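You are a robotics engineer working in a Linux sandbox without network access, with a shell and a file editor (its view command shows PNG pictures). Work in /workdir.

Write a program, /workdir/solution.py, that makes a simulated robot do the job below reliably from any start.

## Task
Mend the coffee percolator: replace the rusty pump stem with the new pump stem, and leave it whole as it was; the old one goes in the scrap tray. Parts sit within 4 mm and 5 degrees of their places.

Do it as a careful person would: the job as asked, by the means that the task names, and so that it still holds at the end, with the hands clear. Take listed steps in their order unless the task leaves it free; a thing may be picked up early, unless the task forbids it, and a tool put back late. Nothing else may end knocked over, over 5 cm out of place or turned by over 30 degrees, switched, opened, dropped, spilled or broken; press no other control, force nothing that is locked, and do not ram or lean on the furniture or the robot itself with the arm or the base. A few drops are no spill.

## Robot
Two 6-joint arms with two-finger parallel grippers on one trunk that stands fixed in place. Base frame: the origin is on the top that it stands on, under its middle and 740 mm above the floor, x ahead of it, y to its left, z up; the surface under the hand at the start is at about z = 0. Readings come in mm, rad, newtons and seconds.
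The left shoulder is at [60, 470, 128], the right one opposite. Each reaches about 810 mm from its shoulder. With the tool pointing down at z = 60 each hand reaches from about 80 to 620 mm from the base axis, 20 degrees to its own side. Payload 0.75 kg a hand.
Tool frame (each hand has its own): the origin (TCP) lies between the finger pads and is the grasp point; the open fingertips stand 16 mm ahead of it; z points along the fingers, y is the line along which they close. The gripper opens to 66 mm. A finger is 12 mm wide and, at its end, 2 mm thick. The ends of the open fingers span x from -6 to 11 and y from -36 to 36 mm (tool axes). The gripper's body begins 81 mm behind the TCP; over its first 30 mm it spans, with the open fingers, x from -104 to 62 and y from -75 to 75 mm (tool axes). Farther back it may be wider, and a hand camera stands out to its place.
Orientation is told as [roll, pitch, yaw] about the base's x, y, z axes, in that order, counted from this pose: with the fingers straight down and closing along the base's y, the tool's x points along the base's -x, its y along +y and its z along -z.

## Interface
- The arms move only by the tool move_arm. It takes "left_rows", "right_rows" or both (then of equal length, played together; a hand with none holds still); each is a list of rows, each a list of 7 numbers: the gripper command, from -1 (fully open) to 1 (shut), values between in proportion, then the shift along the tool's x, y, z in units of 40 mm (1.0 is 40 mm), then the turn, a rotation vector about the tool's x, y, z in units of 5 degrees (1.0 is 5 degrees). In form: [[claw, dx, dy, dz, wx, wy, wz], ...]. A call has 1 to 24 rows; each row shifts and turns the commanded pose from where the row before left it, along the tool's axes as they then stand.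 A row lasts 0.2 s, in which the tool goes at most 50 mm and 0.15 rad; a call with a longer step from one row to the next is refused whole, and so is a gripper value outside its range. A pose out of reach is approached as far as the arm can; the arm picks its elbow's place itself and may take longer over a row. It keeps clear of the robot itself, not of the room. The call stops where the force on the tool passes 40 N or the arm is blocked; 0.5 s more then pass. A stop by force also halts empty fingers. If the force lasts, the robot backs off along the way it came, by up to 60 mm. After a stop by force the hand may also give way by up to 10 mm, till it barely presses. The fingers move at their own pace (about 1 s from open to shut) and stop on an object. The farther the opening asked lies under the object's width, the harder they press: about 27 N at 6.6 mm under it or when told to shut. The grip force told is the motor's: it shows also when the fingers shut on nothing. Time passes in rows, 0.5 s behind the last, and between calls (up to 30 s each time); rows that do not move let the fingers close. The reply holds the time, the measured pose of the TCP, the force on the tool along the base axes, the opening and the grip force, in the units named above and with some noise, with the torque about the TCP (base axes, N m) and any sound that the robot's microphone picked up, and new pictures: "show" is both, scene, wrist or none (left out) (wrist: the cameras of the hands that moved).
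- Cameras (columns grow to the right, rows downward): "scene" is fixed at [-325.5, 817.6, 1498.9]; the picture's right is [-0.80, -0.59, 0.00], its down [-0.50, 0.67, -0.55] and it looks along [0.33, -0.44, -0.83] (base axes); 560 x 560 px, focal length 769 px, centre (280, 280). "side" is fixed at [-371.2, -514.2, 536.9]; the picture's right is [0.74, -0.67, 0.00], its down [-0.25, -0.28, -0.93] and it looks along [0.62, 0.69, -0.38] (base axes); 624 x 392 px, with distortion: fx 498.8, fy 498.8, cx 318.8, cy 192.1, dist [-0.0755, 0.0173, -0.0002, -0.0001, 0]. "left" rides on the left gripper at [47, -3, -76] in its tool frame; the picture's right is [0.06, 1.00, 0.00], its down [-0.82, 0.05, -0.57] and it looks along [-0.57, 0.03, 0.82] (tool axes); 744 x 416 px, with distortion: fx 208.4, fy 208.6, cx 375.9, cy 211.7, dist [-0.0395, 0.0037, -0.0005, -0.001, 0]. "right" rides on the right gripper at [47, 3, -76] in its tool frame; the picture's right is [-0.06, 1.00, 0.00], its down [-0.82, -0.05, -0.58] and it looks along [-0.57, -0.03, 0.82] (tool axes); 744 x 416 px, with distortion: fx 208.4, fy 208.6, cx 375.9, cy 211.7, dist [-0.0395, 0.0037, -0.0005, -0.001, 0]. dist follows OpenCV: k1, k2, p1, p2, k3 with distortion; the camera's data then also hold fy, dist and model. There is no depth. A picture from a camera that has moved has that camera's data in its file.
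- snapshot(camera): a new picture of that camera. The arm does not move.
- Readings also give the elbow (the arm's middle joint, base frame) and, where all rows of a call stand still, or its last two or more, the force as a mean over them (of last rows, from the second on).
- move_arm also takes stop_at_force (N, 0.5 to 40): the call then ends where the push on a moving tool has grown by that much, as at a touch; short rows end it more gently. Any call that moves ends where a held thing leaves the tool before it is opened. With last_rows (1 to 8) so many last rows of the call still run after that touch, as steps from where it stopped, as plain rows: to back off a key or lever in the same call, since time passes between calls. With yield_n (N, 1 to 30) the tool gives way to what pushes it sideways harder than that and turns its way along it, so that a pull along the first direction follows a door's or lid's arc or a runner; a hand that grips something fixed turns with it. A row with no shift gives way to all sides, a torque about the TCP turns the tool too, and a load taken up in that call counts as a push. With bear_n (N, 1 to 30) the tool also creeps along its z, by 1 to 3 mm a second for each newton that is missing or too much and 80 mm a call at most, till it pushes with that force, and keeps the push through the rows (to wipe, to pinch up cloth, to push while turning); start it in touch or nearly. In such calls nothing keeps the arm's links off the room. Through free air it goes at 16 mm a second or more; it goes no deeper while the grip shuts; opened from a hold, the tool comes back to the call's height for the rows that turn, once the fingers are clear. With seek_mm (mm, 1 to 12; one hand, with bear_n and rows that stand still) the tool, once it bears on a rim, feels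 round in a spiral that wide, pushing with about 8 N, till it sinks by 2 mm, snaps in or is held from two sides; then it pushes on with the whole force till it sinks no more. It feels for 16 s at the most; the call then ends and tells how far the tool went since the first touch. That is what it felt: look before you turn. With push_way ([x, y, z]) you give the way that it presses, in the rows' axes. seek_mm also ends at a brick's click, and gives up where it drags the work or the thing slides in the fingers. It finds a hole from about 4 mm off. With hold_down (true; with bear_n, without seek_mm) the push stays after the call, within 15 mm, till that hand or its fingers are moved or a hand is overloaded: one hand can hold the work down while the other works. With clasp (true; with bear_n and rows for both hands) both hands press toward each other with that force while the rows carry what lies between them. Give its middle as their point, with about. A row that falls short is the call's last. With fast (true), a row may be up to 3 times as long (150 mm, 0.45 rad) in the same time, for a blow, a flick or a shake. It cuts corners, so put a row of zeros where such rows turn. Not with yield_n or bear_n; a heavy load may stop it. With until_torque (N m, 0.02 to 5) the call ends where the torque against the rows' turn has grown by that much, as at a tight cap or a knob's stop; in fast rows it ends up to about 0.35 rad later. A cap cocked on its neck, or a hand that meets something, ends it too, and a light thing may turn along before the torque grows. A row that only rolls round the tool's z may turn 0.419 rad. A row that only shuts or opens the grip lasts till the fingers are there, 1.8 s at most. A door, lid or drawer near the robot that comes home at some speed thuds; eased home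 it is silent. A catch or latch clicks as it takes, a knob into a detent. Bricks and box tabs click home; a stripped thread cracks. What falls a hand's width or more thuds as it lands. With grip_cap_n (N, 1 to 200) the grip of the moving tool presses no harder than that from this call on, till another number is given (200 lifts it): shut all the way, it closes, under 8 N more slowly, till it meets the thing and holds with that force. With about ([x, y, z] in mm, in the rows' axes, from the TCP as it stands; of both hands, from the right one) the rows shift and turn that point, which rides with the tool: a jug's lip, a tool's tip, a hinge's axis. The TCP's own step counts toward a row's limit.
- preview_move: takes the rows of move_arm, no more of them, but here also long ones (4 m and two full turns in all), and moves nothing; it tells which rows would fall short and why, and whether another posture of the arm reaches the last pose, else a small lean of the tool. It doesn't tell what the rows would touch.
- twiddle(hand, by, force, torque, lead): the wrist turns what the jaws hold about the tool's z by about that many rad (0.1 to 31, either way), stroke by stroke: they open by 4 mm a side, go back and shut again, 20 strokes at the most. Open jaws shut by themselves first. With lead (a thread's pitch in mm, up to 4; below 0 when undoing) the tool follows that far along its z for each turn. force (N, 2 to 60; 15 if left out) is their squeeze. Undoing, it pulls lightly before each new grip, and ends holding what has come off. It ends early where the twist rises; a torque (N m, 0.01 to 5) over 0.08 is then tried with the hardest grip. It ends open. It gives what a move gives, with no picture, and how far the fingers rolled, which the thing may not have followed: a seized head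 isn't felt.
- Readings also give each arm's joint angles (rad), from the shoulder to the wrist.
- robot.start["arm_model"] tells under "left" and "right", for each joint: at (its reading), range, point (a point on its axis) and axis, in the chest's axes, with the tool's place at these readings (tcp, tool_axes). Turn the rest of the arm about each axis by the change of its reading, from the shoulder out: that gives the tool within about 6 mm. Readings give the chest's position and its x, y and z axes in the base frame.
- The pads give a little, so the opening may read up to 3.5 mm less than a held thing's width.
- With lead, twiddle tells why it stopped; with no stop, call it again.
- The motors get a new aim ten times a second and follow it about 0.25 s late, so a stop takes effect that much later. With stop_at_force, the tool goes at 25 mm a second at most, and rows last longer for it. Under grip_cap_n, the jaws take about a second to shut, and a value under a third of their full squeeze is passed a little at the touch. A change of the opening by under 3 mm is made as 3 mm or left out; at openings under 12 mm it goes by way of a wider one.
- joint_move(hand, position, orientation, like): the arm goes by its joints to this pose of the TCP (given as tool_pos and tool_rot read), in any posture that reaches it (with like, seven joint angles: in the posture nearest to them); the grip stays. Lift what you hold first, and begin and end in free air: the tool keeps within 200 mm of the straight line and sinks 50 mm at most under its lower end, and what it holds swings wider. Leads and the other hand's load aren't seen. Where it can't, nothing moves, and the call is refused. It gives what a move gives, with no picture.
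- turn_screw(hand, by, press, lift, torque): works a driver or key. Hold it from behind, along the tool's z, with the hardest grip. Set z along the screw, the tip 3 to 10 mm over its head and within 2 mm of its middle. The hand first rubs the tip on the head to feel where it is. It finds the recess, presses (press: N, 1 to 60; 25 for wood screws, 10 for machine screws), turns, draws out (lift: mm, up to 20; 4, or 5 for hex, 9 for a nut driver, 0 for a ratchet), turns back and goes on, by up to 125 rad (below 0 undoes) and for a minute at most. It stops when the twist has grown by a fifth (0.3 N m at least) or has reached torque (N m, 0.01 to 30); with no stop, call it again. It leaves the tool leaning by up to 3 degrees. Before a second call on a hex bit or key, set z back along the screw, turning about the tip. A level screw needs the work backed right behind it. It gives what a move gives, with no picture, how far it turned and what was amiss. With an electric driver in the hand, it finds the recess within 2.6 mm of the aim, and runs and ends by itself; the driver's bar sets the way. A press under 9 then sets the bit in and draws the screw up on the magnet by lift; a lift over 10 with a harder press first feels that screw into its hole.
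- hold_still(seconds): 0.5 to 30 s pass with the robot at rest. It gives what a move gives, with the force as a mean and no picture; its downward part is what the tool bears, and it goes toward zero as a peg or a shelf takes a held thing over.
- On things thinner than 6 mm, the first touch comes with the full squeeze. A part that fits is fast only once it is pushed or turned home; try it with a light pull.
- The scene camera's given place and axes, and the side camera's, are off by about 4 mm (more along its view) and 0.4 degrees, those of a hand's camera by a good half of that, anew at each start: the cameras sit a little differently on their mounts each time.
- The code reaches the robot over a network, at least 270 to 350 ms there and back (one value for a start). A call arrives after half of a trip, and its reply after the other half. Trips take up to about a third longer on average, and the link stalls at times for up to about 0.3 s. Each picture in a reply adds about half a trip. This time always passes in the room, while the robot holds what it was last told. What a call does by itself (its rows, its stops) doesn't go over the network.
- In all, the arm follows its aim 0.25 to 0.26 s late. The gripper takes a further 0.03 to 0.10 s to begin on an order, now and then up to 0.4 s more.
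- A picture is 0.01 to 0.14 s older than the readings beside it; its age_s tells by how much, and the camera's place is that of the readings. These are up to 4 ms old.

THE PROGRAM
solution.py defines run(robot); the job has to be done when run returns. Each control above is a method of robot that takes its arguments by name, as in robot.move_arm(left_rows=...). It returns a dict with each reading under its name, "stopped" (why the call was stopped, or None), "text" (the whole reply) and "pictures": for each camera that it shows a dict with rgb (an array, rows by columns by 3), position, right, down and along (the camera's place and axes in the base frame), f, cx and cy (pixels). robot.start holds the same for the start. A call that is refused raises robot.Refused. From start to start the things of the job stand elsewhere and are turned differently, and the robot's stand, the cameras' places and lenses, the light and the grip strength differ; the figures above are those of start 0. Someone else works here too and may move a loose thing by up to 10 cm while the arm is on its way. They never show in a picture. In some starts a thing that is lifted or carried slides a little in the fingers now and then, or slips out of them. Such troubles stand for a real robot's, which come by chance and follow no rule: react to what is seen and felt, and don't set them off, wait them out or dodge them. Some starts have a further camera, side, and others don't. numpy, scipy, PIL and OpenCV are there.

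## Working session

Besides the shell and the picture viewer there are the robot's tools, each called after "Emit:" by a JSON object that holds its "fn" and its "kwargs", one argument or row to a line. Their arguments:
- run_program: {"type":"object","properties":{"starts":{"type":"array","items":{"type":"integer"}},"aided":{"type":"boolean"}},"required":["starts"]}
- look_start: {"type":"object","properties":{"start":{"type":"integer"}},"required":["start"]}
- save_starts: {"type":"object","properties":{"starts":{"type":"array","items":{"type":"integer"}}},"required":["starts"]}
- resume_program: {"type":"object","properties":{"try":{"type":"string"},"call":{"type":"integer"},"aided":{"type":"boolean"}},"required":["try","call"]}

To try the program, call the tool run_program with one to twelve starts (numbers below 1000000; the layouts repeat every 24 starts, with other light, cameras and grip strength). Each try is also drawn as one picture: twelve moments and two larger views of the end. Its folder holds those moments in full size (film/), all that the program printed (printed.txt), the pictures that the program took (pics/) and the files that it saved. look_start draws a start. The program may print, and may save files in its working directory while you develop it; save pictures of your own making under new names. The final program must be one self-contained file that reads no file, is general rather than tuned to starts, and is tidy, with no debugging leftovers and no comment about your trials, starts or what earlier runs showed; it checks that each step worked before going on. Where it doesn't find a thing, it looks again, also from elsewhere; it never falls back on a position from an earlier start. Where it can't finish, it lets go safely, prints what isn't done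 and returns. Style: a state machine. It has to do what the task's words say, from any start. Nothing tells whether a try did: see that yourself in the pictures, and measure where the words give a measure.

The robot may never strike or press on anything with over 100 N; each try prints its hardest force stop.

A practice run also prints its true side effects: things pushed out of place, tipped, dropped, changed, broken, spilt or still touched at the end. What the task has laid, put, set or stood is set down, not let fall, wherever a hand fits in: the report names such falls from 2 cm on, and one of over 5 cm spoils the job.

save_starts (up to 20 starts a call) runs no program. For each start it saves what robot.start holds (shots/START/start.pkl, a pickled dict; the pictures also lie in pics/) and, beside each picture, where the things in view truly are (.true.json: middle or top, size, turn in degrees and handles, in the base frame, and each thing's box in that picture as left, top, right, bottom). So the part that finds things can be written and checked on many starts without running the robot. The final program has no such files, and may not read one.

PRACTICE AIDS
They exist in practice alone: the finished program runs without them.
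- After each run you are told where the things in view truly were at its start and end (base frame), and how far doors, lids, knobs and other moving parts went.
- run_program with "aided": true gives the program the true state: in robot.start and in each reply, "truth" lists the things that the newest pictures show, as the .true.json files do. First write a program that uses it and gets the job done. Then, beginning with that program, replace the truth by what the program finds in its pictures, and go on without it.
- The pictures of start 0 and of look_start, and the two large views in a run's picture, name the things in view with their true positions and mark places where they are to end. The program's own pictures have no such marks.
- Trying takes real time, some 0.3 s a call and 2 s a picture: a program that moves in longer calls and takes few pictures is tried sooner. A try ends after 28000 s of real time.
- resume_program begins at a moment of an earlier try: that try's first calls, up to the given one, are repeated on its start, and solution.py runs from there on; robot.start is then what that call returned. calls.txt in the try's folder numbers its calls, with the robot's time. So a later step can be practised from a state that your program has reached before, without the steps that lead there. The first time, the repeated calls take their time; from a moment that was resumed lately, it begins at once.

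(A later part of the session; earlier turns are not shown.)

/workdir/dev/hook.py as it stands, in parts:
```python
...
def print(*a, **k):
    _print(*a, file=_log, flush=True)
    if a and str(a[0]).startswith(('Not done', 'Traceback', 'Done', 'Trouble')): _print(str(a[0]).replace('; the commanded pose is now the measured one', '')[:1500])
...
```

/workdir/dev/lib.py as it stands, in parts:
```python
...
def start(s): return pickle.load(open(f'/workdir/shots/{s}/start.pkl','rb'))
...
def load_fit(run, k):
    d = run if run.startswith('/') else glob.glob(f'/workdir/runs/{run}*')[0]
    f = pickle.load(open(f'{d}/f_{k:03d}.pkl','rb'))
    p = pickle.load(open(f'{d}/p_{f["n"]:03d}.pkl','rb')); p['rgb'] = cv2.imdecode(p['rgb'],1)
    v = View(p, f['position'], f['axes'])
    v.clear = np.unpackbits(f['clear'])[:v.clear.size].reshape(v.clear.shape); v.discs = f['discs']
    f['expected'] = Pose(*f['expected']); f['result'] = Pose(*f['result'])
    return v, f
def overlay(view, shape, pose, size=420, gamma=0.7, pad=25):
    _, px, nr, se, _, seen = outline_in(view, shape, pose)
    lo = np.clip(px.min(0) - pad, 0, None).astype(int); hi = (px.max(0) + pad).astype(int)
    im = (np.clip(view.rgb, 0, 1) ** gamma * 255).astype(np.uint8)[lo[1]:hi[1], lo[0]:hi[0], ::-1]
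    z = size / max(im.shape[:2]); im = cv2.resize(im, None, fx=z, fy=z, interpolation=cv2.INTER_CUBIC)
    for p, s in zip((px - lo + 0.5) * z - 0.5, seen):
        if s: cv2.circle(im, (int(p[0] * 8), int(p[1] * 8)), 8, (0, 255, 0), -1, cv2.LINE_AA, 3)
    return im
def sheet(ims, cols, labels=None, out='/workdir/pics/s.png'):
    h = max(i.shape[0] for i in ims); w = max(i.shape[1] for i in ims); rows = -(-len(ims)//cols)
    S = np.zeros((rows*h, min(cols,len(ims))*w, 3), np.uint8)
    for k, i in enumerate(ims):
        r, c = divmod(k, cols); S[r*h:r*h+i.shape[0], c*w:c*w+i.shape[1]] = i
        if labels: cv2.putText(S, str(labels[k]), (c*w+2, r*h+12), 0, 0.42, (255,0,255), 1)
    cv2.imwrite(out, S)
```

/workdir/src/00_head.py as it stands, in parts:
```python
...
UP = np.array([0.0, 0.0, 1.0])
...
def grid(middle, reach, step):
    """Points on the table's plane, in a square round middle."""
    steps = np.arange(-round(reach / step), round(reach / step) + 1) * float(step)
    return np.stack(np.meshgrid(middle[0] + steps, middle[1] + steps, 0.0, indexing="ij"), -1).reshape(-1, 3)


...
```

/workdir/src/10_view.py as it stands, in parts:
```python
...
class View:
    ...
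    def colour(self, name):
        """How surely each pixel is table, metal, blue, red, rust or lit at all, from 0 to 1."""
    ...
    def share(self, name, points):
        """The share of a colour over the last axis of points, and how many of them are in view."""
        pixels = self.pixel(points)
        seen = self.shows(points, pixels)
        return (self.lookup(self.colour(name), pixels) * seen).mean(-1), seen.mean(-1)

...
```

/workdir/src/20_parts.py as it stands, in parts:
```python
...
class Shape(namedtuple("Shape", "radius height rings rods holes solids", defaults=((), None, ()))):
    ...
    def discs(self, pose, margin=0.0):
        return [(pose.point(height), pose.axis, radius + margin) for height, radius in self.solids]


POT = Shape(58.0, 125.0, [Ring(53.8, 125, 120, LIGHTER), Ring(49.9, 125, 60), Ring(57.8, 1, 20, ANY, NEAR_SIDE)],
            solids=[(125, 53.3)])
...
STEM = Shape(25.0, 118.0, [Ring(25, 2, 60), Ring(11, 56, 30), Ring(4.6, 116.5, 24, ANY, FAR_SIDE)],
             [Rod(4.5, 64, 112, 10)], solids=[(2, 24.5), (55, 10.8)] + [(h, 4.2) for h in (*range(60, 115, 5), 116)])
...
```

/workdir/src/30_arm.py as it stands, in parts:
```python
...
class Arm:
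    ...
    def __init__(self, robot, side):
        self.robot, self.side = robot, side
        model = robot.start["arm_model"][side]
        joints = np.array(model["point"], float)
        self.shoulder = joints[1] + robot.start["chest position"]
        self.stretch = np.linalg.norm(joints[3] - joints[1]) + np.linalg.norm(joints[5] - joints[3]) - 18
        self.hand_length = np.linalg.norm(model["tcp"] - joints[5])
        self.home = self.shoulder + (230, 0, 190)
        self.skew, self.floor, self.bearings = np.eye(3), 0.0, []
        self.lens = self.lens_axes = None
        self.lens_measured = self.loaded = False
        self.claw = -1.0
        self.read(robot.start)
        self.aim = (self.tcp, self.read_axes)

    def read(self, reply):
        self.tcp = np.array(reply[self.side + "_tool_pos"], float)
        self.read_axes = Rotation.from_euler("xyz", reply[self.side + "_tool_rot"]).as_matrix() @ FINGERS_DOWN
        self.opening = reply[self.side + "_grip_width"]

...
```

```bash
cd /workdir && grep -h "as much as" runs/00[1-8]*/log.txt runs/00[1-8]*/printed.txt 2>/dev/null | sort | uniq -c | sort -rn | head -5 | cut -c1-700; grep -v TRUE runs/011_start2/log.txt | grep -v '#' | cut -c1-150 | awk 'NR<200' | grep -v " n1 " | head -150
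```

```text
      3    !! move_arm stopped in row 12 (right hand): the force on the tool changed by as much as was asked; the commanded pose now lies on the row's line, as far along as the tool got ["stopped in row 12 (right hand): the force on the tool changed by as much as was asked; the commanded pose now lies on the row's line, as far along as the tool got"]
      1    !! move_arm stopped in row 7 (right hand): the force on the tool changed by as much as was asked; the commanded pose now lies on the row's line, as far along as the tool got ["stopped in row 7 (right hand): the force on the tool changed by as much as was asked; the commanded pose now lies on the row's line, as far along as the tool got"]
      1    !! move_arm stopped in row 6 (right hand): the force on the tool changed by as much as was asked; the commanded pose now lies on the row's line, as far along as the tool got ["stopped in row 6 (right hand): the force on the tool changed by as much as was asked; the commanded pose now lies on the row's line, as far along as the tool got"]
      1    !! move_arm stopped in row 3 (right hand): the force on the tool changed by as much as was asked; the commanded pose now lies on the row's line, as far along as the tool got ["stopped in row 3 (right hand): the force on the tool changed by as much as was asked; the commanded pose now lies on the row's line, as far along as the tool got"]
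      1    !! move_arm stopped in row 11 (left hand): the force on the tool changed by as much as was asked; the commanded pose now lies on the row's line, as far along as the tool got ["stopped in row 11 (left hand): the force on the tool changed by as much as was asked; the commanded pose now lies on the row's line, as far along as the tool got"]
>> SURVEY  left tilt 10 spot None
  c3 t5.4 l n10 tcp [291.8 469.4 318.7] lag [ 1.7 -0.5  0.7] F [8.1 0.  5.7] w 66.0 skew [0. 0.]
  c4 t8.3 r n10 tcp [ 290.5 -473.3  319.7] lag [ 0.4 -3.2  1.7] F [ 7.3 -0.9  7.2] w 66.0 skew [0. 0.]
>> SEARCH pot left tilt 10 spot None
  c9 t16.3 l n12 tcp [271.9  59.2 260.6] lag [-0.8  2.4  0.6] F [-7.1 14.2 -8.9] w 66.0 skew [0. 0.]
>> SEARCH scrap tray left tilt 10 spot None
  c11 t20.6 l n7 tcp [341.5 263.3 257.7] lag [-0.9 -1.2 -2.3] F [ 9.8 -7.1  6.3] w 66.0 skew [ 1.6 -2. ]
>> SEARCH new stem left tilt 10 spot None
  c13 t26.4 l n7 tcp [290.1 470.6 313.2] lag [ 0.   0.7 -4.8] F [ 2.6 -0.1 -4.4] w 66.0 skew [ 1.6 -2. ]
  c14 t29.2 r n10 tcp [ 254.8 -181.   260.6] lag [-1.3 -5.6  0.6] F [-5.9 -8.8 -6.2] w 66.0 skew [0. 0.]
>> TAKE lid left tilt 10 spot [300. 430.   0.]
  c16 t34.0 r n10 tcp [ 287.8 -471.9  313.6] lag [-2.3 -1.8 -4.4] F [-1.7  0.6 -6.8] w 66.0 skew [0. 0.]
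  c17 t37.5 l n13 tcp [298.3  19.6 231.9] lag [-0.6  2.4  1. ] F [-9.3 16.5 -8.8] w 55.9 skew [ 1.6 -2. ]
  c19 t40.8 l n3 tcp [300.5  15.3 200.4] lag [-0.6 -1.3 -0.8] F [  4.9 -10.1   5.8] w 55.9 skew [ 1.3 -1.9]
  c21 t43.8 l n3 tcp [300.3  18.2 171.3] lag [-0.2 -2.2 -8. ] F [ 10.8 -20.1   5.6] w 55.9 skew [ 1.4 -1.9]
  c26 t50.4 l n2 tcp [299.4  19.9 156.9] lag [ 0.2 -1.2 -8. ] F [  7.  -14.    1.4] w 27.9 skew [ 1.4 -1.9]
  c27 t51.8 l n3 tcp [298.8  21.1 188.2] lag [ -0.4  -0.  -10.6] F [-1.9  4.3 -8.1] w 27.9 skew [ 1.4 -1.9]
>> PARK lid left tilt 10 spot [300. 430.   0.]
  c29 t58.5 l n22 tcp [300.4 427.9  81.7] lag [ 0.5 -1.9  2.4] F [1.4 0.6 5.6] w 27.9 skew [ 1.4 -1.9]
   !! move_arm ['stopped in row 17 (left hand): the force on the to']
  c30 t62.8 l n21 tcp [301.6 426.5  39.4] lag [ 1.7 -3.3  0. ] F [-0.1 -0.3 -3.6] w 27.9 skew [ 1.4 -1.9]
touch lid 0.4
  c31 t64.3 l n2 tcp [301.  426.2  39.5] lag [ 1.1 -3.6  0.1] F [ 8.6 -1.7 -4.8] w 43.9 skew [ 1.4 -1.9]
  c32 t66.2 l n5 tcp [295.9 428.5  98.5] lag [-4.  -1.3 -5.6] F [ 0.5 -0.8 -7.9] w 43.9 skew [ 1.4 -1.9]
>> TAKE spreader left tilt 10 spot [450. 420.   0.]
  c34 t71.9 l n16 tcp [297.1  21.4 198.5] lag [-2.4  2.2  2.3] F [-4.9  9.9 -1.8] w 37.9 skew [ 1.4 -1.9]
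  c36 t75.7 l n4 tcp [300.2  15.9 169.5] lag [-1.3 -1.4  5.2] F [ 1.2 -5.   6.3] w 37.9 skew [ 1.7 -1.8]
  c38 t78.6 l n3 tcp [298.5  19.  142.3] lag [-2.2 -2.1  5.1] F [ 1.2 -2.8  5.8] w 37.9 skew [ 1.7 -1.8]
  c40 t81.4 l n2 tcp [299.5  19.1 131.1] lag [-1.4 -2.3  6.1] F [ 1.3 -2.7  4.9] w 37.9 skew [ 1.7 -1.8]
  c43 t85.2 l n2 tcp [299.2  20.1 120.2] lag [-1.3 -1.2  6. ] F [-0.1  0.   5.4] w 18.2 skew [ 1.7 -1.8]
  c44 t87.1 l n5 tcp [299.5  21.5 171.2] lag [ -1.    0.2 -10.9] F [-2.7  1.7 -7. ] w 18.2 skew [ 1.7 -1.8]
>> PARK spreader left tilt 10 spot [450. 420.   0.]
  c46 t94.0 l n23 tcp [451.1 417.1  67.8] lag [ 1.4 -2.9  6.3] F [2.4 0.  4.3] w 18.2 skew [ 1.4 -1.8]
   !! move_arm ['stopped in row 18 (left hand): the force on the to']
  c47 t98.6 l n22 tcp [454.3 416.5  20.5] lag [ 4.6 -3.5  0. ] F [2.7 0.6 0. ] w 18.2 skew [ 1.4 -1.8]
touch spreader -0.8
  c48 t100.1 l n2 tcp [453.9 416.3  20.4] lag [ 4.2 -3.7 -0.1] F [ 1.1 -0.9 -1.6] w 34.2 skew [ 1.4 -1.8]
  c49 t102.0 l n4 tcp [449.3 417.4  59.6] lag [-0.4 -2.6 -9.4] F [-0.4  0.4 -7.8] w 34.2 skew [ 1.4 -1.8]
>> TAKE basket left tilt 10 spot [560. 310.   0.]
  c51 t108.2 l n18 tcp [304.5  19.5 178.7] lag [5.3 0.1 5.5] F [ 2.1 -2.3  5. ] w 34.2 skew [ 1.7 -1.8]
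  c53 t111.9 l n4 tcp [299.7  20.2 146.7] lag [ 6.2 -0.6  5.7] F [ 1.5 -2.8  5.8] w 34.2 skew [ 1.7 -1.8]
  c55 t115.1 l n3 tcp [298.3  19.8 121.7] lag [ 5.8 -1.4  5.6] F [ 1.  -2.3  4.5] w 34.2 skew [ 1.7 -1.8]
  c57 t117.9 l n2 tcp [298.4  19.5 108.9] lag [ 5.4 -2.1  5.5] F [ 1.9 -2.9  4.9] w 34.2 skew [ 1.7 -1.8]
  c60 t121.7 l n2 tcp [299.3  20.8  97.1] lag [ 4.9 -1.6  3.6] F [-5.3  8.9  0.8] w 16.0 skew [ 1.7 -1.8]
  c61 t124.2 l n8 tcp [299.   21.8 184.1] lag [  4.6  -0.6 -15.3] F [ 0.5 -1.1 -8.3] w 16.0 skew [ 1.7 -1.8]
>> PARK basket left tilt 10 spot [560. 310.   0.]
  c63 t130.7 l n21 tcp [563.3 308.7  86.7] lag [ 3.1 -1.2  8. ] F [ 1.9 -0.9  3.8] w 16.0 skew [ 1.4 -1.6]
   !! move_arm ['stopped in row 21 (left hand): the force on the to']
  c64 t135.7 l n23 tcp [569.3 306.1  37.4] lag [ 9.1 -3.8  0. ] F [ 2.8 -1.6  0.2] w 16.0 skew [ 1.4 -1.6]
touch basket -0.3
  c65 t137.3 l n2 tcp [566.9 307.2  37.1] lag [ 6.7 -2.7 -0.3] F [0.4 0.1 0.6] w 32.0 skew [ 1.4 -1.6]
  c66 t139.1 l n5 tcp [564.1 308.1  79.9] lag [  3.9  -1.8 -13.8] F [ 0.5 -0.5 -8.7] w 32.0 skew [ 1.4 -1.6]
>> TAKE rusty stem left tilt 10 spot [560. 310.   0.]
  c68 t145.0 l n16 tcp [302.6  17.6 178.9] lag [ 3.6 -1.9  3.4] F [ 1.  -2.4  5.2] w 32.0 skew [ 1.7 -1.8]
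  c70 t148.5 l n4 tcp [302.1  20.3 146.4] lag [ 6.8 -2.8  2.9] F [ 0.8 -3.   5.8] w 32.0 skew [ 1.7 -1.8]
  c72 t151.5 l n3 tcp [300.2  21.8 122.4] lag [ 8.  -2.1  2.3] F [ 1.5 -2.8  5.1] w 32.0 skew [ 1.7 -1.9]
  c74 t154.2 l n2 tcp [300.2  21.2 110.7] lag [ 9.5 -2.3  2.7] F [ 1.5 -2.2  4.8] w 32.0 skew [ 1.6 -1.8]
  c77 t158.0 l n2 tcp [298.2  21.5  98.7] lag [ 9.4 -2.  -0.1] F [-2.1  3.5  2.9] w 8.0 skew [ 1.6 -1.8]
  c78 t161.3 l n12 tcp [292.5  26.6 254. ] lag [ 3.7  3.1 -3.9] F [ -8.6  18.4 -10.6] w 8.2 skew [ 1.6 -1.8]
>> SCRAP rusty stem left tilt 10 spot [560. 310.   0.]
  c80 t165.7 l n11 tcp [332.5 271.  246.2] lag [ 0.4 -1.9 -7.8] F [10.1 -6.4  5.7] w 8.2 skew [ 1.4 -1.8]
  c82 t169.7 l n8 tcp [384.9 231.8 139.8] lag [ 5.9 -2.6  1.7] F [ 1.6 -1.8  5.8] w 8.2 skew [ 1.4 -1.6]
   !! move_arm ['stopped in row 18 (left hand): the force on the to']
  c83 t174.1 l n21 tcp [389.5 228.7  98.8] lag [10.5 -5.7  0. ] F [-1.   0.3 -2. ] w 8.2 skew [ 1.4 -1.6]
touch rusty stem 1.7
  c84 t175.9 l n2 tcp [389.4 228.8  98.7] lag [10.4 -5.6 -0.1] F [ 2.5 -2.9  0.4] w 24.1 skew [ 1.4 -1.6]
  c85 t178.0 l n6 tcp [384.8 232.7 169.4] lag [ 5.8 -1.7 -8.3] F [ 0.3 -1.2 -7.7] w 24.1 skew [ 1.4 -1.6]
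>> TAKE new stem right tilt 18 spot [560. 310.   0.]
  c87 t182.5 l n10 tcp [291.2 472.4 305.1] lag [  1.1   2.5 -12.9] F [5.1 0.3 2.6] w 24.1 skew [ 1.4 -1.8]
  c88 t185.6 r n11 tcp [ 274.4 -138.1  182.6] lag [-1.7 -2.4  6.8] F [0.  0.6 4.7] w 38.1 skew [0. 0.]
  c90 t189.0 r n4 tcp [ 277.  -148.9  143.1] lag [-1.9 -0.1  2.2] F [5.  7.8 2.1] w 38.1 skew [2.1 2.6]
  c92 t191.7 r n2 tcp [ 279.7 -150.3  129.8] lag [-1.5  0.8  8.1] F [0.8 1.  5.5] w 38.1 skew [1.9 2.5]
  c94 t194.5 r n2 tcp [ 279.8 -152.9  115. ] lag [ 0.  -0.7  8.1] F [0.5 0.7 6.2] w 38.1 skew [1.8 2.6]
  c97 t198.6 r n2 tcp [ 278.2 -150.7  102. ] lag [-0.6  0.8  6.3] F [-1.3 -0.3  3.9] w 8.2 skew [1.8 2.6]
  c98 t201.9 r n12 tcp [ 276.  -152.4  251.1] lag [-2.8 -0.9 -7.4] F [ 0.7  0.6 -7.6] w 8.2 skew [1.8 2.6]
>> FIT new stem right tilt 18 spot [560. 310.   0.]
  c100 t205.6 r n7 tcp [298.   17.1 257.9] lag [-1.2 -2.9  0.8] F [ -9.  -16.3  -9.7] w 8.2 skew [1.8 2.6]
  c102 t209.5 r n4 tcp [289.5  25.6 217.7] lag [-0.2 -0.  -8.4] F [10.4 22.3  6.3] w 8.2 skew [1.8 2.6]
  c103 t210.8 r n2 tcp [288.5  23.3 207.3] lag [-0.5  0.2 -8.1] F [10.  20.   5.3] w 8.2 skew [1.8 2.6]
  c107 t215.9 r n3 tcp [288.5  22.8 178.3] lag [-1.1 -0.2 -7.1] F [ 7.1 16.9  3.1] w 8.2 skew [1.8 2.6]
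  c108 t217.2 r n2 tcp [289.   23.6 171.9] lag [-1.6  0.  -2.8] F [ 5.8 12.6  3.8] w 8.2 skew [1.8 2.6]
  c112 t221.7 r n2 tcp [289.3  21.5 149.2] lag [-1.7 -0.6  4.1] F [-0.5  1.1  1.2] w 8.2 skew [1.8 2.6]
   !! move_arm ['stopped in row 13 (right hand): the force on the t']
  c117 t229.6 r n15 tcp [290.7  24.1 105.7] lag [2.  1.5 0. ] F [-0.2 -0.2 -0.4] w 8.0 skew [1.8 2.6]
touch new stem 2.0
  c118 t231.0 r n2 tcp [291.1  23.5 105.7] lag [2.4 0.9 0. ] F [-0.7  0.6 -1.5] w 24.0 skew [1.8 2.6]
  c119 t233.1 r n6 tcp [288.7  21.2 168.9] lag [ -0.   -1.4 -13.3] F [-0.3  1.5 -7.5] w 24.0 skew [1.8 2.6]
>> INSPECT new stem right tilt 18 spot [560. 310.   0.]
inspect new stem [-0.5  1.4  0.1] 1.5 0.0
>> TAKE basket left tilt 10 spot [560. 310.   0.]
  c121 t239.2 r n16 tcp [ 287.6 -474.6  303.7] lag [ -2.5  -4.5 -14.3] F [-3.8  0.  -8.2] w 24.0 skew [1.8 2.6]
  c122 t242.4 l n12 tcp [576.3 302.9 161.9] lag [ 7.3 -3.3 11.9] F [ 3.7 -0.8  4.8] w 34.2 skew [ 1.6 -1.5]
  c124 t246.7 l n8 tcp [574.6 302.9  85.5] lag [12.4 -7.6 10.9] F [ 3.1 -0.3  5.7] w 34.2 skew [ 1.7 -1.4]
  c126 t249.7 l n3 tcp [570.9 304.8  61.9] lag [13.5 -9.6 11.1] F [ 3.9 -1.8  4.2] w 34.2 skew [ 1.7 -1.5]
  c128 t252.4 l n2 tcp [569.8 305.3  49.3] lag [ 13.7 -10.8  11.2] F [ 3.2 -1.5  3.9] w 34.2 skew [ 1.6 -1.5]
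  c131 t256.3 l n2 tcp [569.7 307.2  38.4] lag [ 14.4 -11.5   9.6] F [ 3.7 -1.4  6.1] w 16.0 skew [ 1.6 -1.5]
  c132 t259.7 l n13 tcp [560.5 314.6 190.2] lag [ 5.2 -4.1 -9.8] F [ 0.1  0.2 -7.1] w 16.0 skew [ 1.6 -1.5]
>> FIT basket left tilt 10 spot [560. 310.   0.]
  c134 t265.3 l n16 tcp [294.   21.3 200.9] lag [ 4.2 -0.9  1.7] F [-8.5 15.7 -7.4] w 16.0 skew [ 1.6 -1.8]
  c136 t268.5 l n2 tcp [299.4  19.3 186.2] lag [ 4.8 -2.1  1.9] F [-9.6 17.  -7.6] w 16.0 skew [ 1.6 -1.8]
  c142 t276.3 l n5 tcp [299.7  20.2 152.6] lag [ 9.1 -4.6  2.3] F [ 3.8 -7.5  4.7] w 16.0 skew [ 1.6 -1.8]
  c143 t277.8 l n3 tcp [300.4  18.6 129.8] lag [10.3 -5.2  7. ] F [ 1.  -2.5  4.8] w 16.0 skew [ 1.6 -1.8]
  c144 t279.1 l n2 tcp [299.6  19.9 114.2] lag [10.7 -4.9  7.6] F [ 1.3 -3.2  5.6] w 16.0 skew [ 1.6 -1.8]
   !! move_arm ['stopped in row 5 (left hand): the force on the too']
  c148 t284.2 l n7 tcp [299.8  17.   97.8] lag [12.  -7.9  0. ] F [-1.3  4.  -0.7] w 16.0 skew [ 1.6 -1.8]
touch basket 0.3
  c149 t285.8 l n2 tcp [299.4  17.6  97.8] lag [11.6 -7.3  0. ] F [-1.   3.6 -1.2] w 32.0 skew [ 1.6 -1.8]
  c150 t287.5 l n4 tcp [297.9  20.9 141. ] lag [ 10.1  -4.  -12.6] F [ 0.5 -1.4 -7.9] w 32.0 skew [ 1.6 -1.8]
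>> INSPECT basket left tilt 10 spot [560. 310.   0.]
inspect basket [ 0.7 -1.6  0.6] 1.7 0.3
>> TAKE spreader left tilt 10 spot [560. 310.   0.]
  c152 t293.7 l n16 tcp [465.8 409.3 147.5] lag [10.8 -7.4 -2.5] F [1.8 0.5 4.9] w 37.9 skew [ 1.4 -1.6]
  c154 t298.1 l n9 tcp [461.1 414.2  63.9] lag [ 14.8 -11.6  -5.5] F [2.6 0.8 5.4] w 37.9 skew [ 1.5 -2. ]
  c156 t301.0 l n3 tcp [457.7 416.   43.4] lag [ 16.8 -12.8  -5.7] F [2.7 0.4 5.7] w 37.9 skew [ 1.4 -1.5]
  c158 t303.7 l n2 tcp [456.  416.3  30.6] lag [ 17.3 -13.3  -6.1] F [ 2.9 -1.1  5.2] w 37.9 skew [ 1.4 -1.5]
  c161 t307.6 l n2 tcp [455.4 416.4  19.8] lag [ 17.5 -14.6  -7.1] F [-4.2  0.1  3.9] w 18.2 skew [ 1.4 -1.5]
  c162 t310.9 l n12 tcp [444.  426.3 160.6] lag [  6.1  -4.7 -21.1] F [ 0.8 -1.  -8.2] w 18.2 skew [ 1.4 -1.5]
>> FIT spreader left tilt 10 spot [560. 310.   0.]
  c164 t317.0 l n18 tcp [304.7  18.4 184.6] lag [ 5.3 -0.4  4. ] F [-7.6 15.6 -6.3] w 18.2 skew [ 1.6 -1.9]
  c166 t320.1 l n2 tcp [300.4  17.1 167.2] lag [ 5.9 -2.1  2.6] F [-8.9 17.3 -6. ] w 18.2 skew [ 1.6 -1.9]
   !! move_arm ['stopped in row 3 (left hand): the force on the too']
  c174 t329.5 l n5 tcp [300.2  18.3 141.7] lag [10.6 -4.2  0. ] F [-2.3  5.2 -3.7] w 18.2 skew [ 1.6 -1.9]
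Trouble at FIT: the spreader did not find the stem
>> RECOVER spreader left tilt 10 spot [560. 310.   0.]
  c175 t330.9 l n2 tcp [300.2  18.2 141.8] lag [10.6 -4.3  0.1] F [-2.4  4.6 -2.7] w 18.2 skew [ 1.6 -1.9]
  c176 t332.4 l n3 tcp [297.9  19.8 171.2] lag [ 8.3 -2.7 -9.1] F [-1.3  2.6 -6.2] w 18.2 skew [ 1.6 -1.9]
>> FIT spreader left tilt 10 spot [560. 310.   0.]
  c180 t341.7 l n2 tcp [302.   17.2 171.8] lag [ 7.9 -5.9  2.5] F [ 1.3 -4.4  1. ] w 18.2 skew [ 1.6 -1.9]
  c187 t352.1 l n5 tcp [301.2  16.9 132.2] lag [10.3 -7.5  8.1] F [ 1.1 -2.1  5.1] w 18.2 skew [ 1.6 -1.9]
   !! move_arm ['stopped in row 3 (left hand): the force on the too']
  c190 t356.6 l n7 tcp [299.8  19.4 119. ] lag [11.3 -7.5  0. ] F [-2.4  3.  -1. ] w 18.2 skew [ 1.6 -1.9]
touch spreader 0.6
  c191 t358.2 l n2 tcp [299.9  19.8 119. ] lag [11.4 -7.1  0. ] F [ 2.2 -3.5  0.1] w 34.2 skew [ 1.6 -1.9]
  c192 t360.1 l n4 tcp [297.1  25.  156.6] lag [  8.6  -1.9 -12.1] F [ 0.9 -0.3 -7.8] w 34.2 skew [ 1.6 -1.9]
>> INSPECT spreader left tilt 10 spot [560. 310.   0.]
inspect spreader [ 1.1 -0.7  0.7] 1.3 0.2
>> TAKE lid left tilt 10 spot [560. 310.   0.]
  c194 t367.0 l n16 tcp [311.4 419.2 136.3] lag [ 10.   -7.8 -13.7] F [ 0.4 -0.5  6. ] w 56.3 skew [ 1.4 -1.8]
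  c196 t371.4 l n6 tcp [305.1 424.5  82.5] lag [ 13.2 -11.2 -16.2] F [1.9 0.3 5.1] w 56.3 skew [ 1.7 -1.4]
  c198 t375.0 l n3 tcp [303.1 425.9  61.9] lag [ 14.  -12.4 -15.7] F [ 2.  -2.   6.1] w 56.3 skew [ 1.5 -1.7]
  c200 t379.0 l n2 tcp [301.6 426.4  49.5] lag [ 13.8 -12.9 -15.4] F [ 1.3 -0.1  6.6] w 56.3 skew [ 1.4 -1.7]
  c203 t383.7 l n2 tcp [302.2 426.8  38.3] lag [ 15.5 -13.5 -16.3] F [0.5 0.3 5.2] w 27.7 skew [ 1.4 -1.7]
  c204 t387.1 l n11 tcp [289.7 436.4 173.8] lag [  3.   -3.9 -24.9] F [ 1.8 -0.7 -9.3] w 27.7 skew [ 1.4 -1.7]
>> FIT lid left tilt 10 spot [560. 310.   0.]
  c206 t393.3 l n17 tcp [304.5  18.2 199.5] lag [ 5.4 -0.4  1.5] F [-7.3 15.5 -8.8] w 27.7 skew [ 1.5 -1.8]
  c207 t395.4 l n5 tcp [345.9  40.3 200.4] lag [ 4.5 -1.1  2.4] F [-8.9 14.3 -7.2] w 27.7 skew [ 1.5 -1.8]
  c209 t400.3 l n10 tcp [262.8  -4.5 198.5] lag [ 6.  -0.4  0.5] F [-6.5 17.9 -8.9] w 27.7 skew [ 1.5 -1.8]
  c211 t404.2 l n5 tcp [298.2  16.  188.9] lag [ 6.4 -4.8 -9.1] F [ 10.3 -20.4   5.2] w 27.7 skew [ 1.5 -1.8]
```

```bash
cd /workdir && for s in 4 12; do tail -n 4 runs/011_start$s/log.txt | cut -c1-200; ls runs/011_start$s | wc -l; done; dmesg 2>/dev/null | tail -5; cat /sys/fs/cgroup/memory.max /sys/fs/cgroup/memory.events /sys/fs/cgroup/memory.peak 2>/dev/null; cat > dev/t1.py <<'E'
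exec(open('/workdir/dev/lib.py').read())
ims=[];L=[]
for run,ks in (('011_start10',(62,64,77,79,89)),('010_start0',(96,))):
  for k in ks:
    v,f=load_fit(run,k)
    ims.append(overlay(v,POT,f['result'],size=480,pad=40)); L.append(f'{run} {k} {f["support"]:.2f}')
sheet(ims,3,L)
E
python3 dev/t1.py
```

```text
   #132 pic113 LID r4 g1 sup 1.00 n 98 h 0 foot [298.9 464.3 262.5] d [2.4 0.6 0.6] lean [-9.   2.9]
   TRUE [('percopot', [157, 3, 63], 0), ('pumpstem', [158, 12, 63], 0), ('coffespre', [157, 13, 108], 0), ('percolid', [296, 462, 287], 10), ('rustystem', [226, 236, 63], 0), ('scraptray', [212, 247, 
>> SEARCH pot left tilt 10 spot [400. 350.   0.]
  c313 t639.5 r n5 tcp [ 285.2 -471.5  313.4] lag [-4.8 -1.4 -4.6] F [-4.6 -0.4 -8.4] w 65.8 skew [ 2.9 -0.3]
249
  c327 t716.2 r n6 tcp [ 287.2 -468.3  314.5] lag [-2.8  1.7 -3.5] F [-3.8 -2.2 -6.5] w 66.1 skew [-5.6  0.4]
  c328 t718.5 l n6 tcp [337.6 287.3 263.7] lag [-5.6 -2.3  3.7] F [-6.8  5.3 -4.9] w 66.1 skew [-1.6  0.6]
   #103 pic141 BASKET r130 g1 sup 0.74 n 145 h 4 foot [452.8 245.9  -8.5] d [ 67.9 -16.1  -8.7] lean [-4. -3.]
  c330 t723.1 l n6 tcp [287.  468.5 308.2] lag [-3.  -1.5 -9.8] F [ 2.4 -1.3 -3.2] w 66.1 skew [-1.4  0.4]
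248
```

View /workdir/pics/s.png

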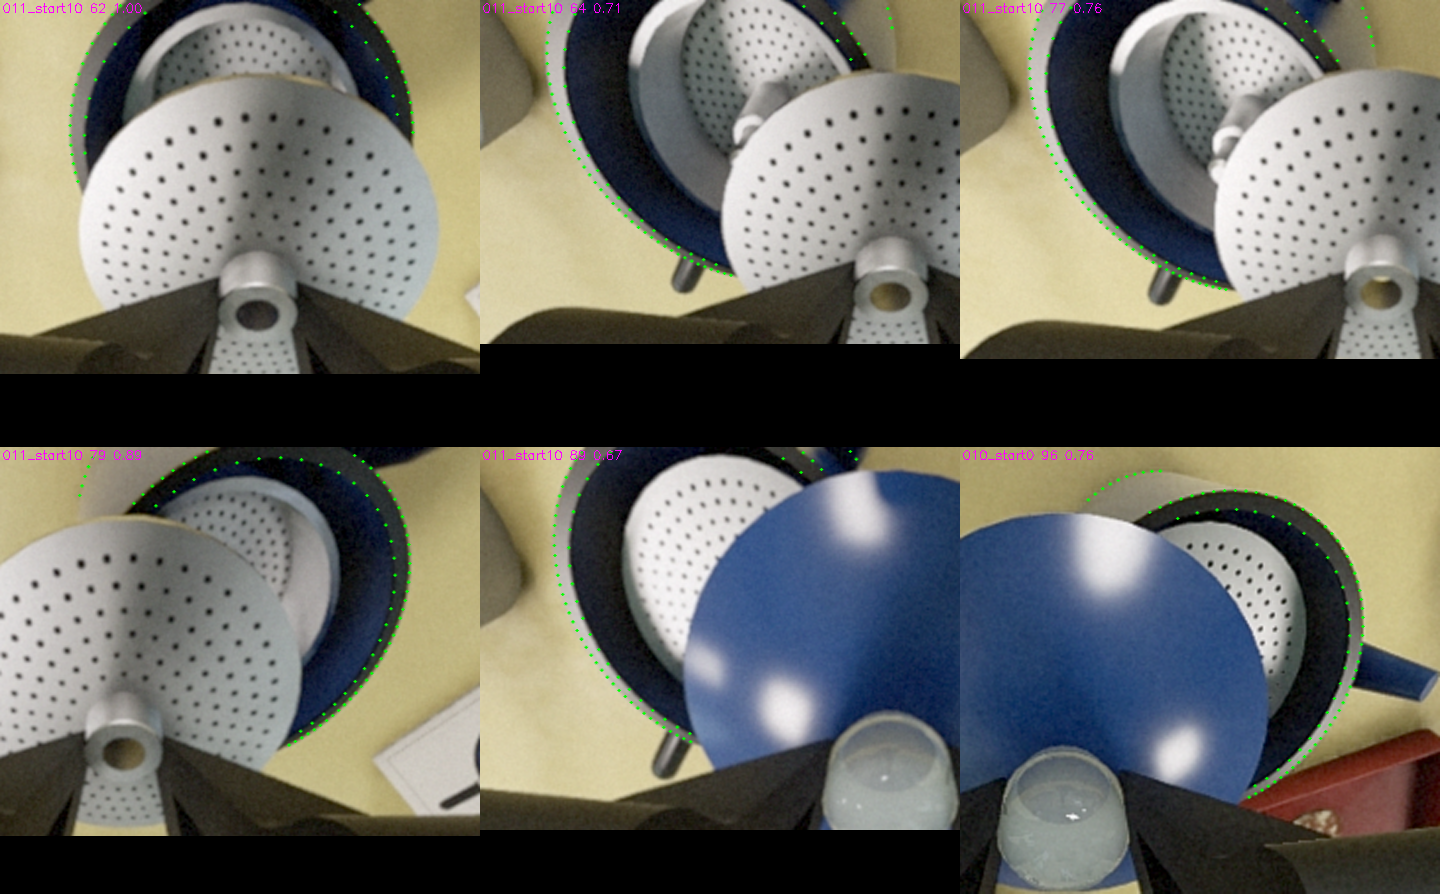

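```bash
cd /workdir && for s in 4 12; do echo == $s; grep -n "Trouble" runs/011_start$s/log.txt | cut -c1-120 | head -8; done; grep -n -m1 -B8 -A6 "Trouble" runs/011_start4/log.txt | cut -c1-230; grep -n -m1 -B14 -A40 "Trouble" runs/011_start12/log.txt | cut -c1-250
```

```text
== 4
282:Trouble at FIT: the pot is not where it was
306:Trouble at SEARCH: the right arm fell short
331:Trouble at SEARCH: the right arm fell short
356:Trouble at SEARCH: the right arm fell short
381:Trouble at SEARCH: the right arm fell short
406:Trouble at SEARCH: the right arm fell short
431:Trouble at SEARCH: the right arm fell short
== 12
176:Trouble at TAKE: the basket is not where it was
196:Trouble at SEARCH: the right arm fell short
203:Trouble at SEARCH: the right arm fell short
210:Trouble at SEARCH: the right arm fell short
230:Trouble at SEARCH: the right arm fell short
250:Trouble at SEARCH: the right arm fell short
270:Trouble at SEARCH: the right arm fell short
290:Trouble at SEARCH: the right arm fell short
274-   #069 pic57 LID r4 g1 sup 0.99 n 98 h 0 foot [386.6 120.4 154.9] d [ 1.  -0.8  0.6] lean [ 0.4 -0.5]
275-   TRUE [('percopot', [157, 3, 63], 0), ('pumpstem', [158, 12, 63], 0), ('coffebask', [157, 12, 80], 0), ('coffespre', [157, 13, 108], 0), ('percolid', [382, 115, 177], 1), ('rustystem', [226, 236, 63], 0), ('scraptray', [212,
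276->> FIT lid left tilt 10 spot [400. 350.   0.]
277-  c201 t360.9 l n10 tcp [168.   13.6 197.3] lag [ 3.6 -2.9 -0.1] F [-2.6 12.8 -5.8] w 28.1 skew [ 1.8 -1.3]
278-  c202 t362.9 l n5 tcp [213.7  20.8 200.3] lag [ 2.4 -5.9  2.9] F [-3.  13.2 -6.2] w 28.1 skew [ 1.8 -1.3]
279-   #070 pic58 LID r4 g1 sup 1.00 n 99 h 0 foot [216.   18.9 163.1] d [ 0. -0.  0.] lean [-3.   2.7]
280-   #071 pic58 POT r25 g1 sup 0.62 n 56 h 0 foot [168.8  18.8   4. ] d [ 4.2  2.2 -0.2] lean [ 0. -0.]
281-   TRUE [('percopot', [157, 3, 63], 0), ('pumpstem', [158, 12, 63], 0), ('coffebask', [157, 12, 80], 0), ('coffespre', [157, 13, 108], 0), ('percolid', [207, 14, 182], 4), ('rustystem', [226, 236, 63], 0), ('scraptray', [212, 
282:Trouble at FIT: the pot is not where it was
283->> RECOVER lid left tilt 10 spot [400. 350.   0.]
284-  c204 t366.5 l n2 tcp [213.8  20.4 200.6] lag [ 2.5 -6.3  3.2] F [-3.7 10.6 -4.4] w 28.1 skew [ 1.8 -1.3]
285-   #072 pic59 LID r4 g1 sup 1.00 n 99 h 0 foot [216.1  18.6 163.3] d [ 0. -0. -0.] lean [-3.1  2.7]
286-   TRUE [('percopot', [157, 3, 63], 0), ('pumpstem', [158, 12, 63], 0), ('coffebask', [157, 12, 80], 0), ('coffespre', [157, 13, 108], 0), ('percolid', [207, 14, 182], 4), ('rustystem', [226, 236, 63], 0), ('scraptray', [212, 
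287->> SEARCH pot left tilt 10 spot [400. 350.   0.]
288-  c206 t369.5 l n2 tcp [165.1  29.2 189.2] lag [ 3.  -9.6 -8.2] F [  3.4 -15.6   2.8] w 28.1 skew [ 1.8 -1.3]
162-  c118 t232.6 r n6 tcp [172.4   3.8 166.5] lag [  1.2  -0.8 -12. ] F [ 1.   2.7 -6.5] w 24.1 skew [-5.5  0.5]
163-   TRUE [('percopot', [174, -5, 63], 0), ('pumpstem', [171, 1, 63], 0), ('coffebask', [386, 262, 20], 0), ('coffespre', [298, 389, 8], 0), ('percolid', [382, 126, 25], 0), ('rustystem', [207, 216, 63], 0), ('scraptray', [194, 229, 15], 0)]
164->> INSPECT new stem right tilt 10 spot [380. 270.   0.]
165-   #044 pic39 POT r8 g1 sup 0.99 n 149 h 0 foot [172.7   4.3   0.3] d [-0.6 -0.2  0.6] lean [-0.1  0.6]
166-   #045 pic39 STEM_IN_POT r10 g1 sup 0.96 n 73 h 0 foot [173.7   6.    4.3] d [ 2.  -1.7  0.1] lean [-0.2 -0.5]
167-inspect new stem [1.3 0.  0.1] 1.3 0.5
168-   TRUE [('percopot', [174, -5, 63], 0), ('pumpstem', [171, 1, 63], 0), ('coffebask', [386, 262, 20], 0), ('coffespre', [298, 389, 8], 0), ('percolid', [382, 126, 25], 0), ('rustystem', [207, 216, 63], 0), ('scraptray', [194, 229, 15], 0)]
169->> TAKE basket left tilt 10 spot [380. 270.   0.]
170-  c120 t238.4 r n16 tcp [ 287.2 -469.7  315. ] lag [-2.8  0.3 -3. ] F [-4.3 -0.4 -6.2] w 24.1 skew [-5.6  0.4]
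171-  c121 t241.3 l n10 tcp [389.9 256.2 161.2] lag [ 4.4 -6.3 11.2] F [ 0.9 -0.5  4.4] w 34.2 skew [-1.5  0.5]
172-   #046 pic40 BASKET r50 g1 sup 0.94 n 184 h 166 foot [384.9 261.5   0.2] d [-0.6 -1.  -0.5] lean [-0.   0.2]
173-  c123 t245.6 l n8 tcp [387.1 257.8  84.9] lag [  6.6 -10.5   9.1] F [ 1.2 -0.7  5.4] w 34.2 skew [-1.6  0.6]
174-   #047 pic41 BASKET r10 g1 sup 0.13 n 20 h 5 foot [398.7 263.    0.6] d [13.8  1.   0.3] lean [-0.6  1.5]
175-   TRUE [('percopot', [174, -5, 63], 0), ('pumpstem', [171, 1, 63], 0), ('coffebask', [445, 239, 20], 0), ('coffespre', [298, 389, 8], 0), ('percolid', [382, 126, 25], 0), ('rustystem', [207, 216, 63], 0), ('scraptray', [194, 229, 15], 0)]
176:Trouble at TAKE: the basket is not where it was
177->> RECOVER basket left tilt 10 spot [380. 270.   0.]
178-  c125 t249.9 l n10 tcp [379.3 263.5 204.4] lag [-1.2 -4.8 -5.6] F [ 1.5 -1.6 -6.1] w 34.2 skew [-1.6  0.6]
179-   TRUE [('percopot', [174, -5, 63], 0), ('pumpstem', [171, 1, 63], 0), ('coffebask', [445, 239, 20], 0), ('coffespre', [298, 389, 8], 0), ('percolid', [382, 126, 25], 0), ('rustystem', [207, 216, 63], 0), ('scraptray', [194, 229, 15], 0)]
180->> SEARCH basket left tilt 10 spot [380. 270.   0.]
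181-  c126 t251.6 l n4 tcp [344.6 285.2 260.7] lag [ 1.4 -4.4  0.7] F [ 9.  -5.3  5.8] w 66.1 skew [-1.6  0.6]
182-   #048 pic42 BASKET r130 g1 sup 0.74 n 145 h 3 foot [451.7 246.6  -7.3] d [ 66.8 -15.4  -7.5] lean [-3.3 -3.8]
183-  c128 t255.6 l n6 tcp [286.4 467.9 306.9] lag [ -3.6  -2.1 -11.1] F [-0.1 -0.3 -6.9] w 66.1 skew [-1.4  0.4]
184-  c133 t263.2 l n7 tcp [398.5 276.9 263.5] lag [-4.4 -0.4  3.5] F [-9.6  5.4 -4.7] w 66.1 skew [-1.6  0.6]
185-   #049 pic47 BASKET r130 g1 sup 0.72 n 142 h 17 foot [453.4 241.9  -8.9] d [  7.4 -10.1  -9.1] lean [-6.4 -1.4]
186-  c135 t267.4 l n6 tcp [499.4 118.4 273.6] lag [-1.  -0.9 13.6] F [-16.2  11.8  -9.6] w 66.1 skew [-1.9  0.5]
187-   #050 pic48 BASKET r130 g1 sup 0.48 n 94 h 3 foot [608.1 -25.   -9. ] d [ 29.7 -81.  -11. ] lean [-0.2 -4.4]
188-  c137 t273.0 l n12 tcp [288.9 468.7 312.1] lag [-1.1 -1.3 -5.9] F [ 6.1 -1.1  6.1] w 66.1 skew [-1.4  0.4]
189-  c138 t275.1 r n6 tcp [ 432.3 -330.7  258.4] lag [-2.4 -2.  -1.6] F [-9.  -4.7 -4.1] w 66.1 skew [-5.6  0.4]
190-   #051 pic49 BASKET r130 g1 sup 0.48 n 94 h 5 foot [ 528.8 -232.    -5.5] d [47.8 76.  -6.2] lean [  6.9 -21.5]
191-  c140 t279.1 r n3 tcp [ 469.4 -235.1  260.1] lag [ 1.3 -1.4  0.1] F [-10.5  -6.9  -6.4] w 66.1 skew [-5.6  0.4]
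192-   #052 pic50 BASKET r130 g1 sup 0.61 n 119 h 5 foot [ 535.3 -253.4  -10.4] d [ 24.9 -47.6 -11.2] lean [12.7 -6.8]
193-   !! move_arm ["right hand out of reach, approached as far as the arm can: row 11 (row 11: the arm can't take that pose from this posture; short by 9.0 mm and 0.0 rad)"]
194-  c142 t285.0 r n15 tcp [ 147.4 -421.6  262.3] lag [0. 0. 0.] F [-0.7  1.6  4.8] w 66.1 skew [-5.6  0.4]
195-   TRUE [('percopot', [174, -5, 63], 0), ('pumpstem', [171, 1, 63], 0), ('coffebask', [445, 239, 20], 0), ('coffespre', [298, 389, 8], 0), ('percolid', [382, 126, 25], 0), ('rustystem', [207, 216, 63], 0), ('scraptray', [194, 229, 15], 0)]
196-Trouble at SEARCH: the right arm fell short
197->> RECOVER basket left tilt 10 spot [380. 270.   0.]
198-   TRUE [('percopot', [174, -5, 63], 0), ('pumpstem', [171, 1, 63], 0), ('coffebask', [445, 239, 20], 0), ('coffespre', [298, 389, 8], 0), ('percolid', [382, 126, 25], 0), ('rustystem', [207, 216, 63], 0), ('scraptray', [194, 229, 15], 0)]
199->> SEARCH basket left tilt 10 spot [380. 270.   0.]
200-   !! move_arm ["right hand out of reach, approached as far as the arm can: row 1 (row 1: the arm can't take that pose from this posture; short by 25.0 mm and 0.105 rad)"]
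201-  c143 t286.1 r n6 tcp [ 149.5 -423.1  262.1] lag [0. 0. 0.] F [-1.8  0.5  3.9] w 66.1 skew [-5.6  0.4]
202-   TRUE [('percopot', [174, -5, 63], 0), ('pumpstem', [171, 1, 63], 0), ('coffebask', [445, 239, 20], 0), ('coffespre', [298, 389, 8], 0), ('percolid', [382, 126, 25], 0), ('rustystem', [207, 216, 63], 0), ('scraptray', [194, 229, 15], 0)]
203-Trouble at SEARCH: the right arm fell short
204->> RECOVER basket left tilt 10 spot [380. 270.   0.]
205-   TRUE [('percopot', [174, -5, 63], 0), ('pumpstem', [171, 1, 63], 0), ('coffebask', [445, 239, 20], 0), ('coffespre', [298, 389, 8], 0), ('percolid', [382, 126, 25], 0), ('rustystem', [207, 216, 63], 0), ('scraptray', [194, 229, 15], 0)]
206->> SEARCH basket left tilt 10 spot [380. 270.   0.]
207-   !! move_arm ["right hand out of reach, approached as far as the arm can: row 1 (row 1: the arm can't take that pose from this posture; short by 25.0 mm and 0.105 rad)"]
208-  c144 t287.3 r n6 tcp [ 151.6 -424.7  261.7] lag [0. 0. 0.] F [-0.3 -0.7 -0.1] w 66.1 skew [-5.6  0.4]
209-   TRUE [('percopot', [174, -5, 63], 0), ('pumpstem', [171, 1, 63], 0), ('coffebask', [445, 239, 20], 0), ('coffespre', [298, 389, 8], 0), ('percolid', [382, 126, 25], 0), ('rustystem', [207, 216, 63], 0), ('scraptray', [194, 229, 15], 0)]
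210-Trouble at SEARCH: the right arm fell short
211->> RECOVER basket left tilt 10 spot [380. 270.   0.]
212-   TRUE [('percopot', [174, -5, 63], 0), ('pumpstem', [171, 1, 63], 0), ('coffebask', [445, 239, 20], 0), ('coffespre', [298, 389, 8], 0), ('percolid', [382, 126, 25], 0), ('rustystem', [207, 216, 63], 0), ('scraptray', [194, 229, 15], 0)]
213->> SEARCH basket left tilt 10 spot [380. 270.   0.]
214-  c145 t289.9 r n6 tcp [ 289.9 -466.7  314. ] lag [-0.1  3.3 -4. ] F [-4.2 -0.6 -7.3] w 66.1 skew [-5.6  0.4]
215-  c146 t292.0 l n6 tcp [338.7 288.8 261. ] lag [-4.5 -0.8  1. ] F [-7.9  4.8 -5.8] w 66.1 skew [-1.6  0.6]
216-   #053 pic51 BASKET r130 g1 sup 0.71 n 139 h 8 foot [452.2 246.3  -7.6] d [ 67.3 -15.7  -7.9] lean [-4.1 -3.4]
```

```bash
cd /workdir && cat > dev/t1.py <<'E'
exec(open('/workdir/dev/lib.py').read())
st=start(0)
for k,v in st['arm_model']['left'].items(): print(k,np.array(v).round(3).tolist())
print(st['left_elbow'],st['chest position'])
ims=[];L=[]
for run,ks in (('011_start1',(43,45)),('011_start5',(34,))):
  for k in ks:
    v,f=load_fit(run,k)
    v.discs=STEM.discs(f['result'],2.0)
    ims.append((np.clip(v.rgb,0,1)*255).astype(np.uint8)[:280,150:600,::-1].copy())
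    ims.append(np.repeat((v.colour('red')*255).astype(np.uint8)[...,None],3,2)[:280,150:600].copy())
    place=np.array([161,190,0.]) if run[-1]=='1' else np.array([94,231,0.])
    places = grid(place, 210, 5) + 15 * UP
    sh=v.share("red", places[:, None])[0]
    n=int(np.sqrt(len(places)))
    ims.append(cv2.resize(np.repeat((sh.reshape(n,n)*255).astype(np.uint8)[...,None],3,2),None,fx=3,fy=3,interpolation=cv2.INTER_NEAREST))
sheet(ims,3)
E
python3 dev/t1.py
```

```text
at [0.914, 0.36, 0.0, 0.943, 0.001, 1.855, 0.908]
range [[-3.054, 3.054], [-1.815, 1.222], [0.0, 0.0], [0.035, 3.107], [-3.054, 3.054], [-1.833, 2.199], [-3.054, 3.054]]
point [[60.0, 470.0, -48.0], [60.0, 470.0, 0.0], [60.0, 470.0, 0.0], [158.6, 342.1, 259.8], [276.4, 189.3, 312.6], [335.3, 112.9, 339.0], [334.1, 114.3, 234.3]]
axis [[0.0, 0.0, -1.0], [0.792, 0.611, 0.0], [0.0, 0.0, 0.0], [0.792, 0.611, 0.0], [-0.589, 0.764, -0.264], [0.792, 0.61, -0.001], [0.011, -0.013, 1.0]]Traceback (most recent call last):
  File "/workdir/dev/t1.py", line 3, in <module>
    for k,v in st['arm_model']['left'].items(): print(k,np.array(v).round(3).tolist())
                                                        ~~~~~~~~~~~~~~~~~^^^
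numpy._core._exceptions._UFuncOutputCastingError: Cannot cast ufunc 'multiply' output from dtype('float64') to dtype('bool') with casting rule 'same_kind'
```

View /workdir/pics/s.png

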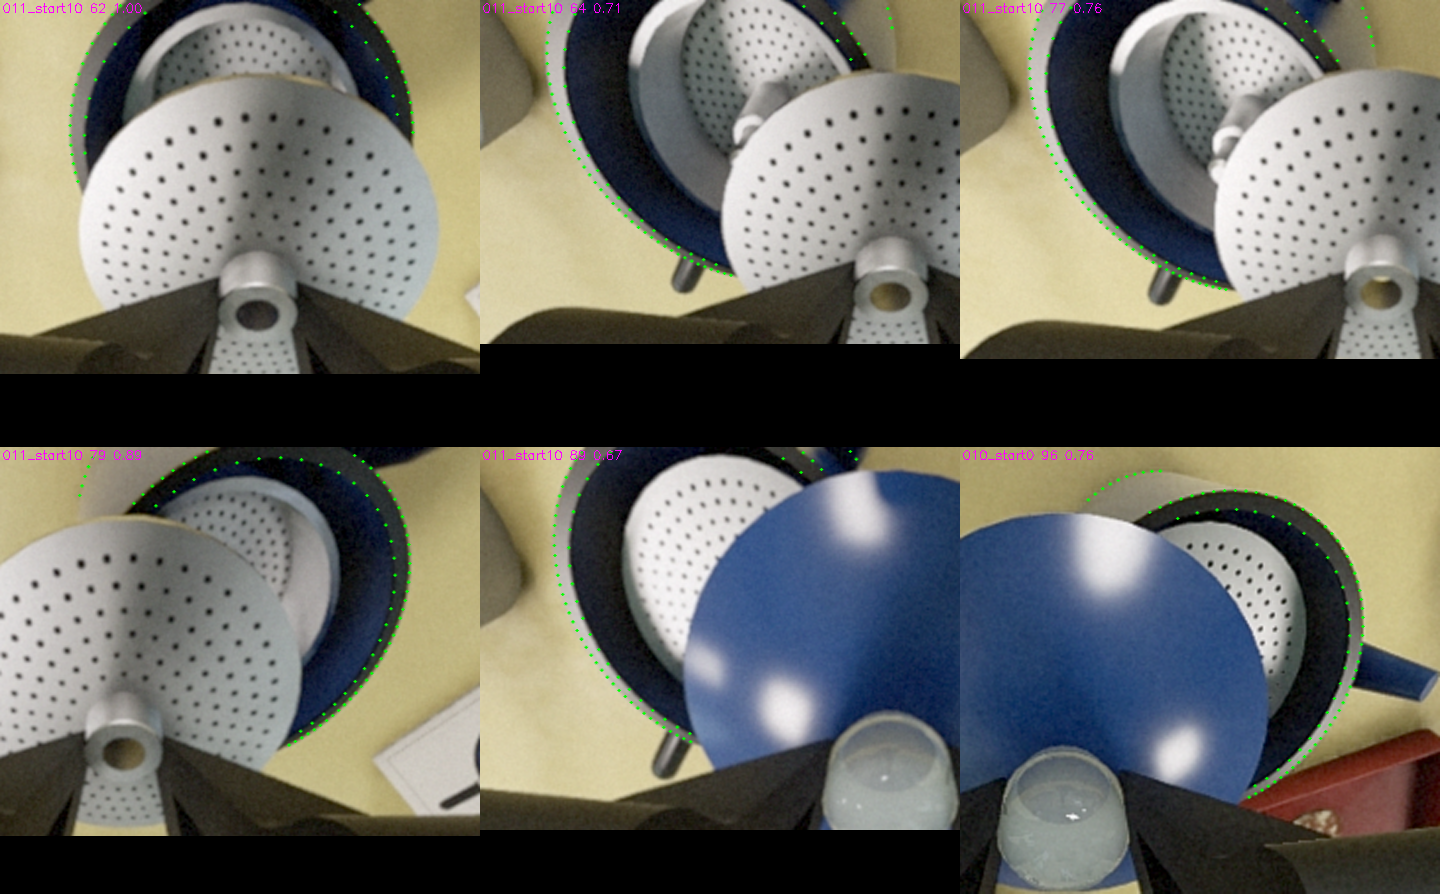

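```bash
cd /workdir && sed -i "s/np.array(v).round(3).tolist()/v/" dev/t1.py && python3 dev/t1.py | tail -5
```

```text
axis [[0.0, 0.0, -1.0], [0.7919, 0.6106, 0.0], [0.0, 0.0, 0.0], [0.7919, 0.6106, 0.0], [-0.5889, 0.7638, -0.2641], [0.7921, 0.6104, -0.0008], [0.0112, -0.0133, 0.9998]]
slides [False, False, False, False, False, False, False]
tcp [333.1, 115.6, 139.3]
tool_axes [[-0.9999, 0.0057, 0.0105], [0.0059, 0.9999, 0.0132], [-0.0104, 0.0133, -0.9999]]
[158.0, 342.1, 387.8] [0.1, -0.1, 128.2]Traceback (most recent call last):
  File "/workdir/dev/t1.py", line 8, in <module>
    v,f=load_fit(run,k)
        ~~~~~~~~^^^^^^^
  File "<string>", line 16, in load_fit
FileNotFoundError: [Errno 2] No such file or directory: '/workdir/runs/011_start11/f_043.pkl'
```

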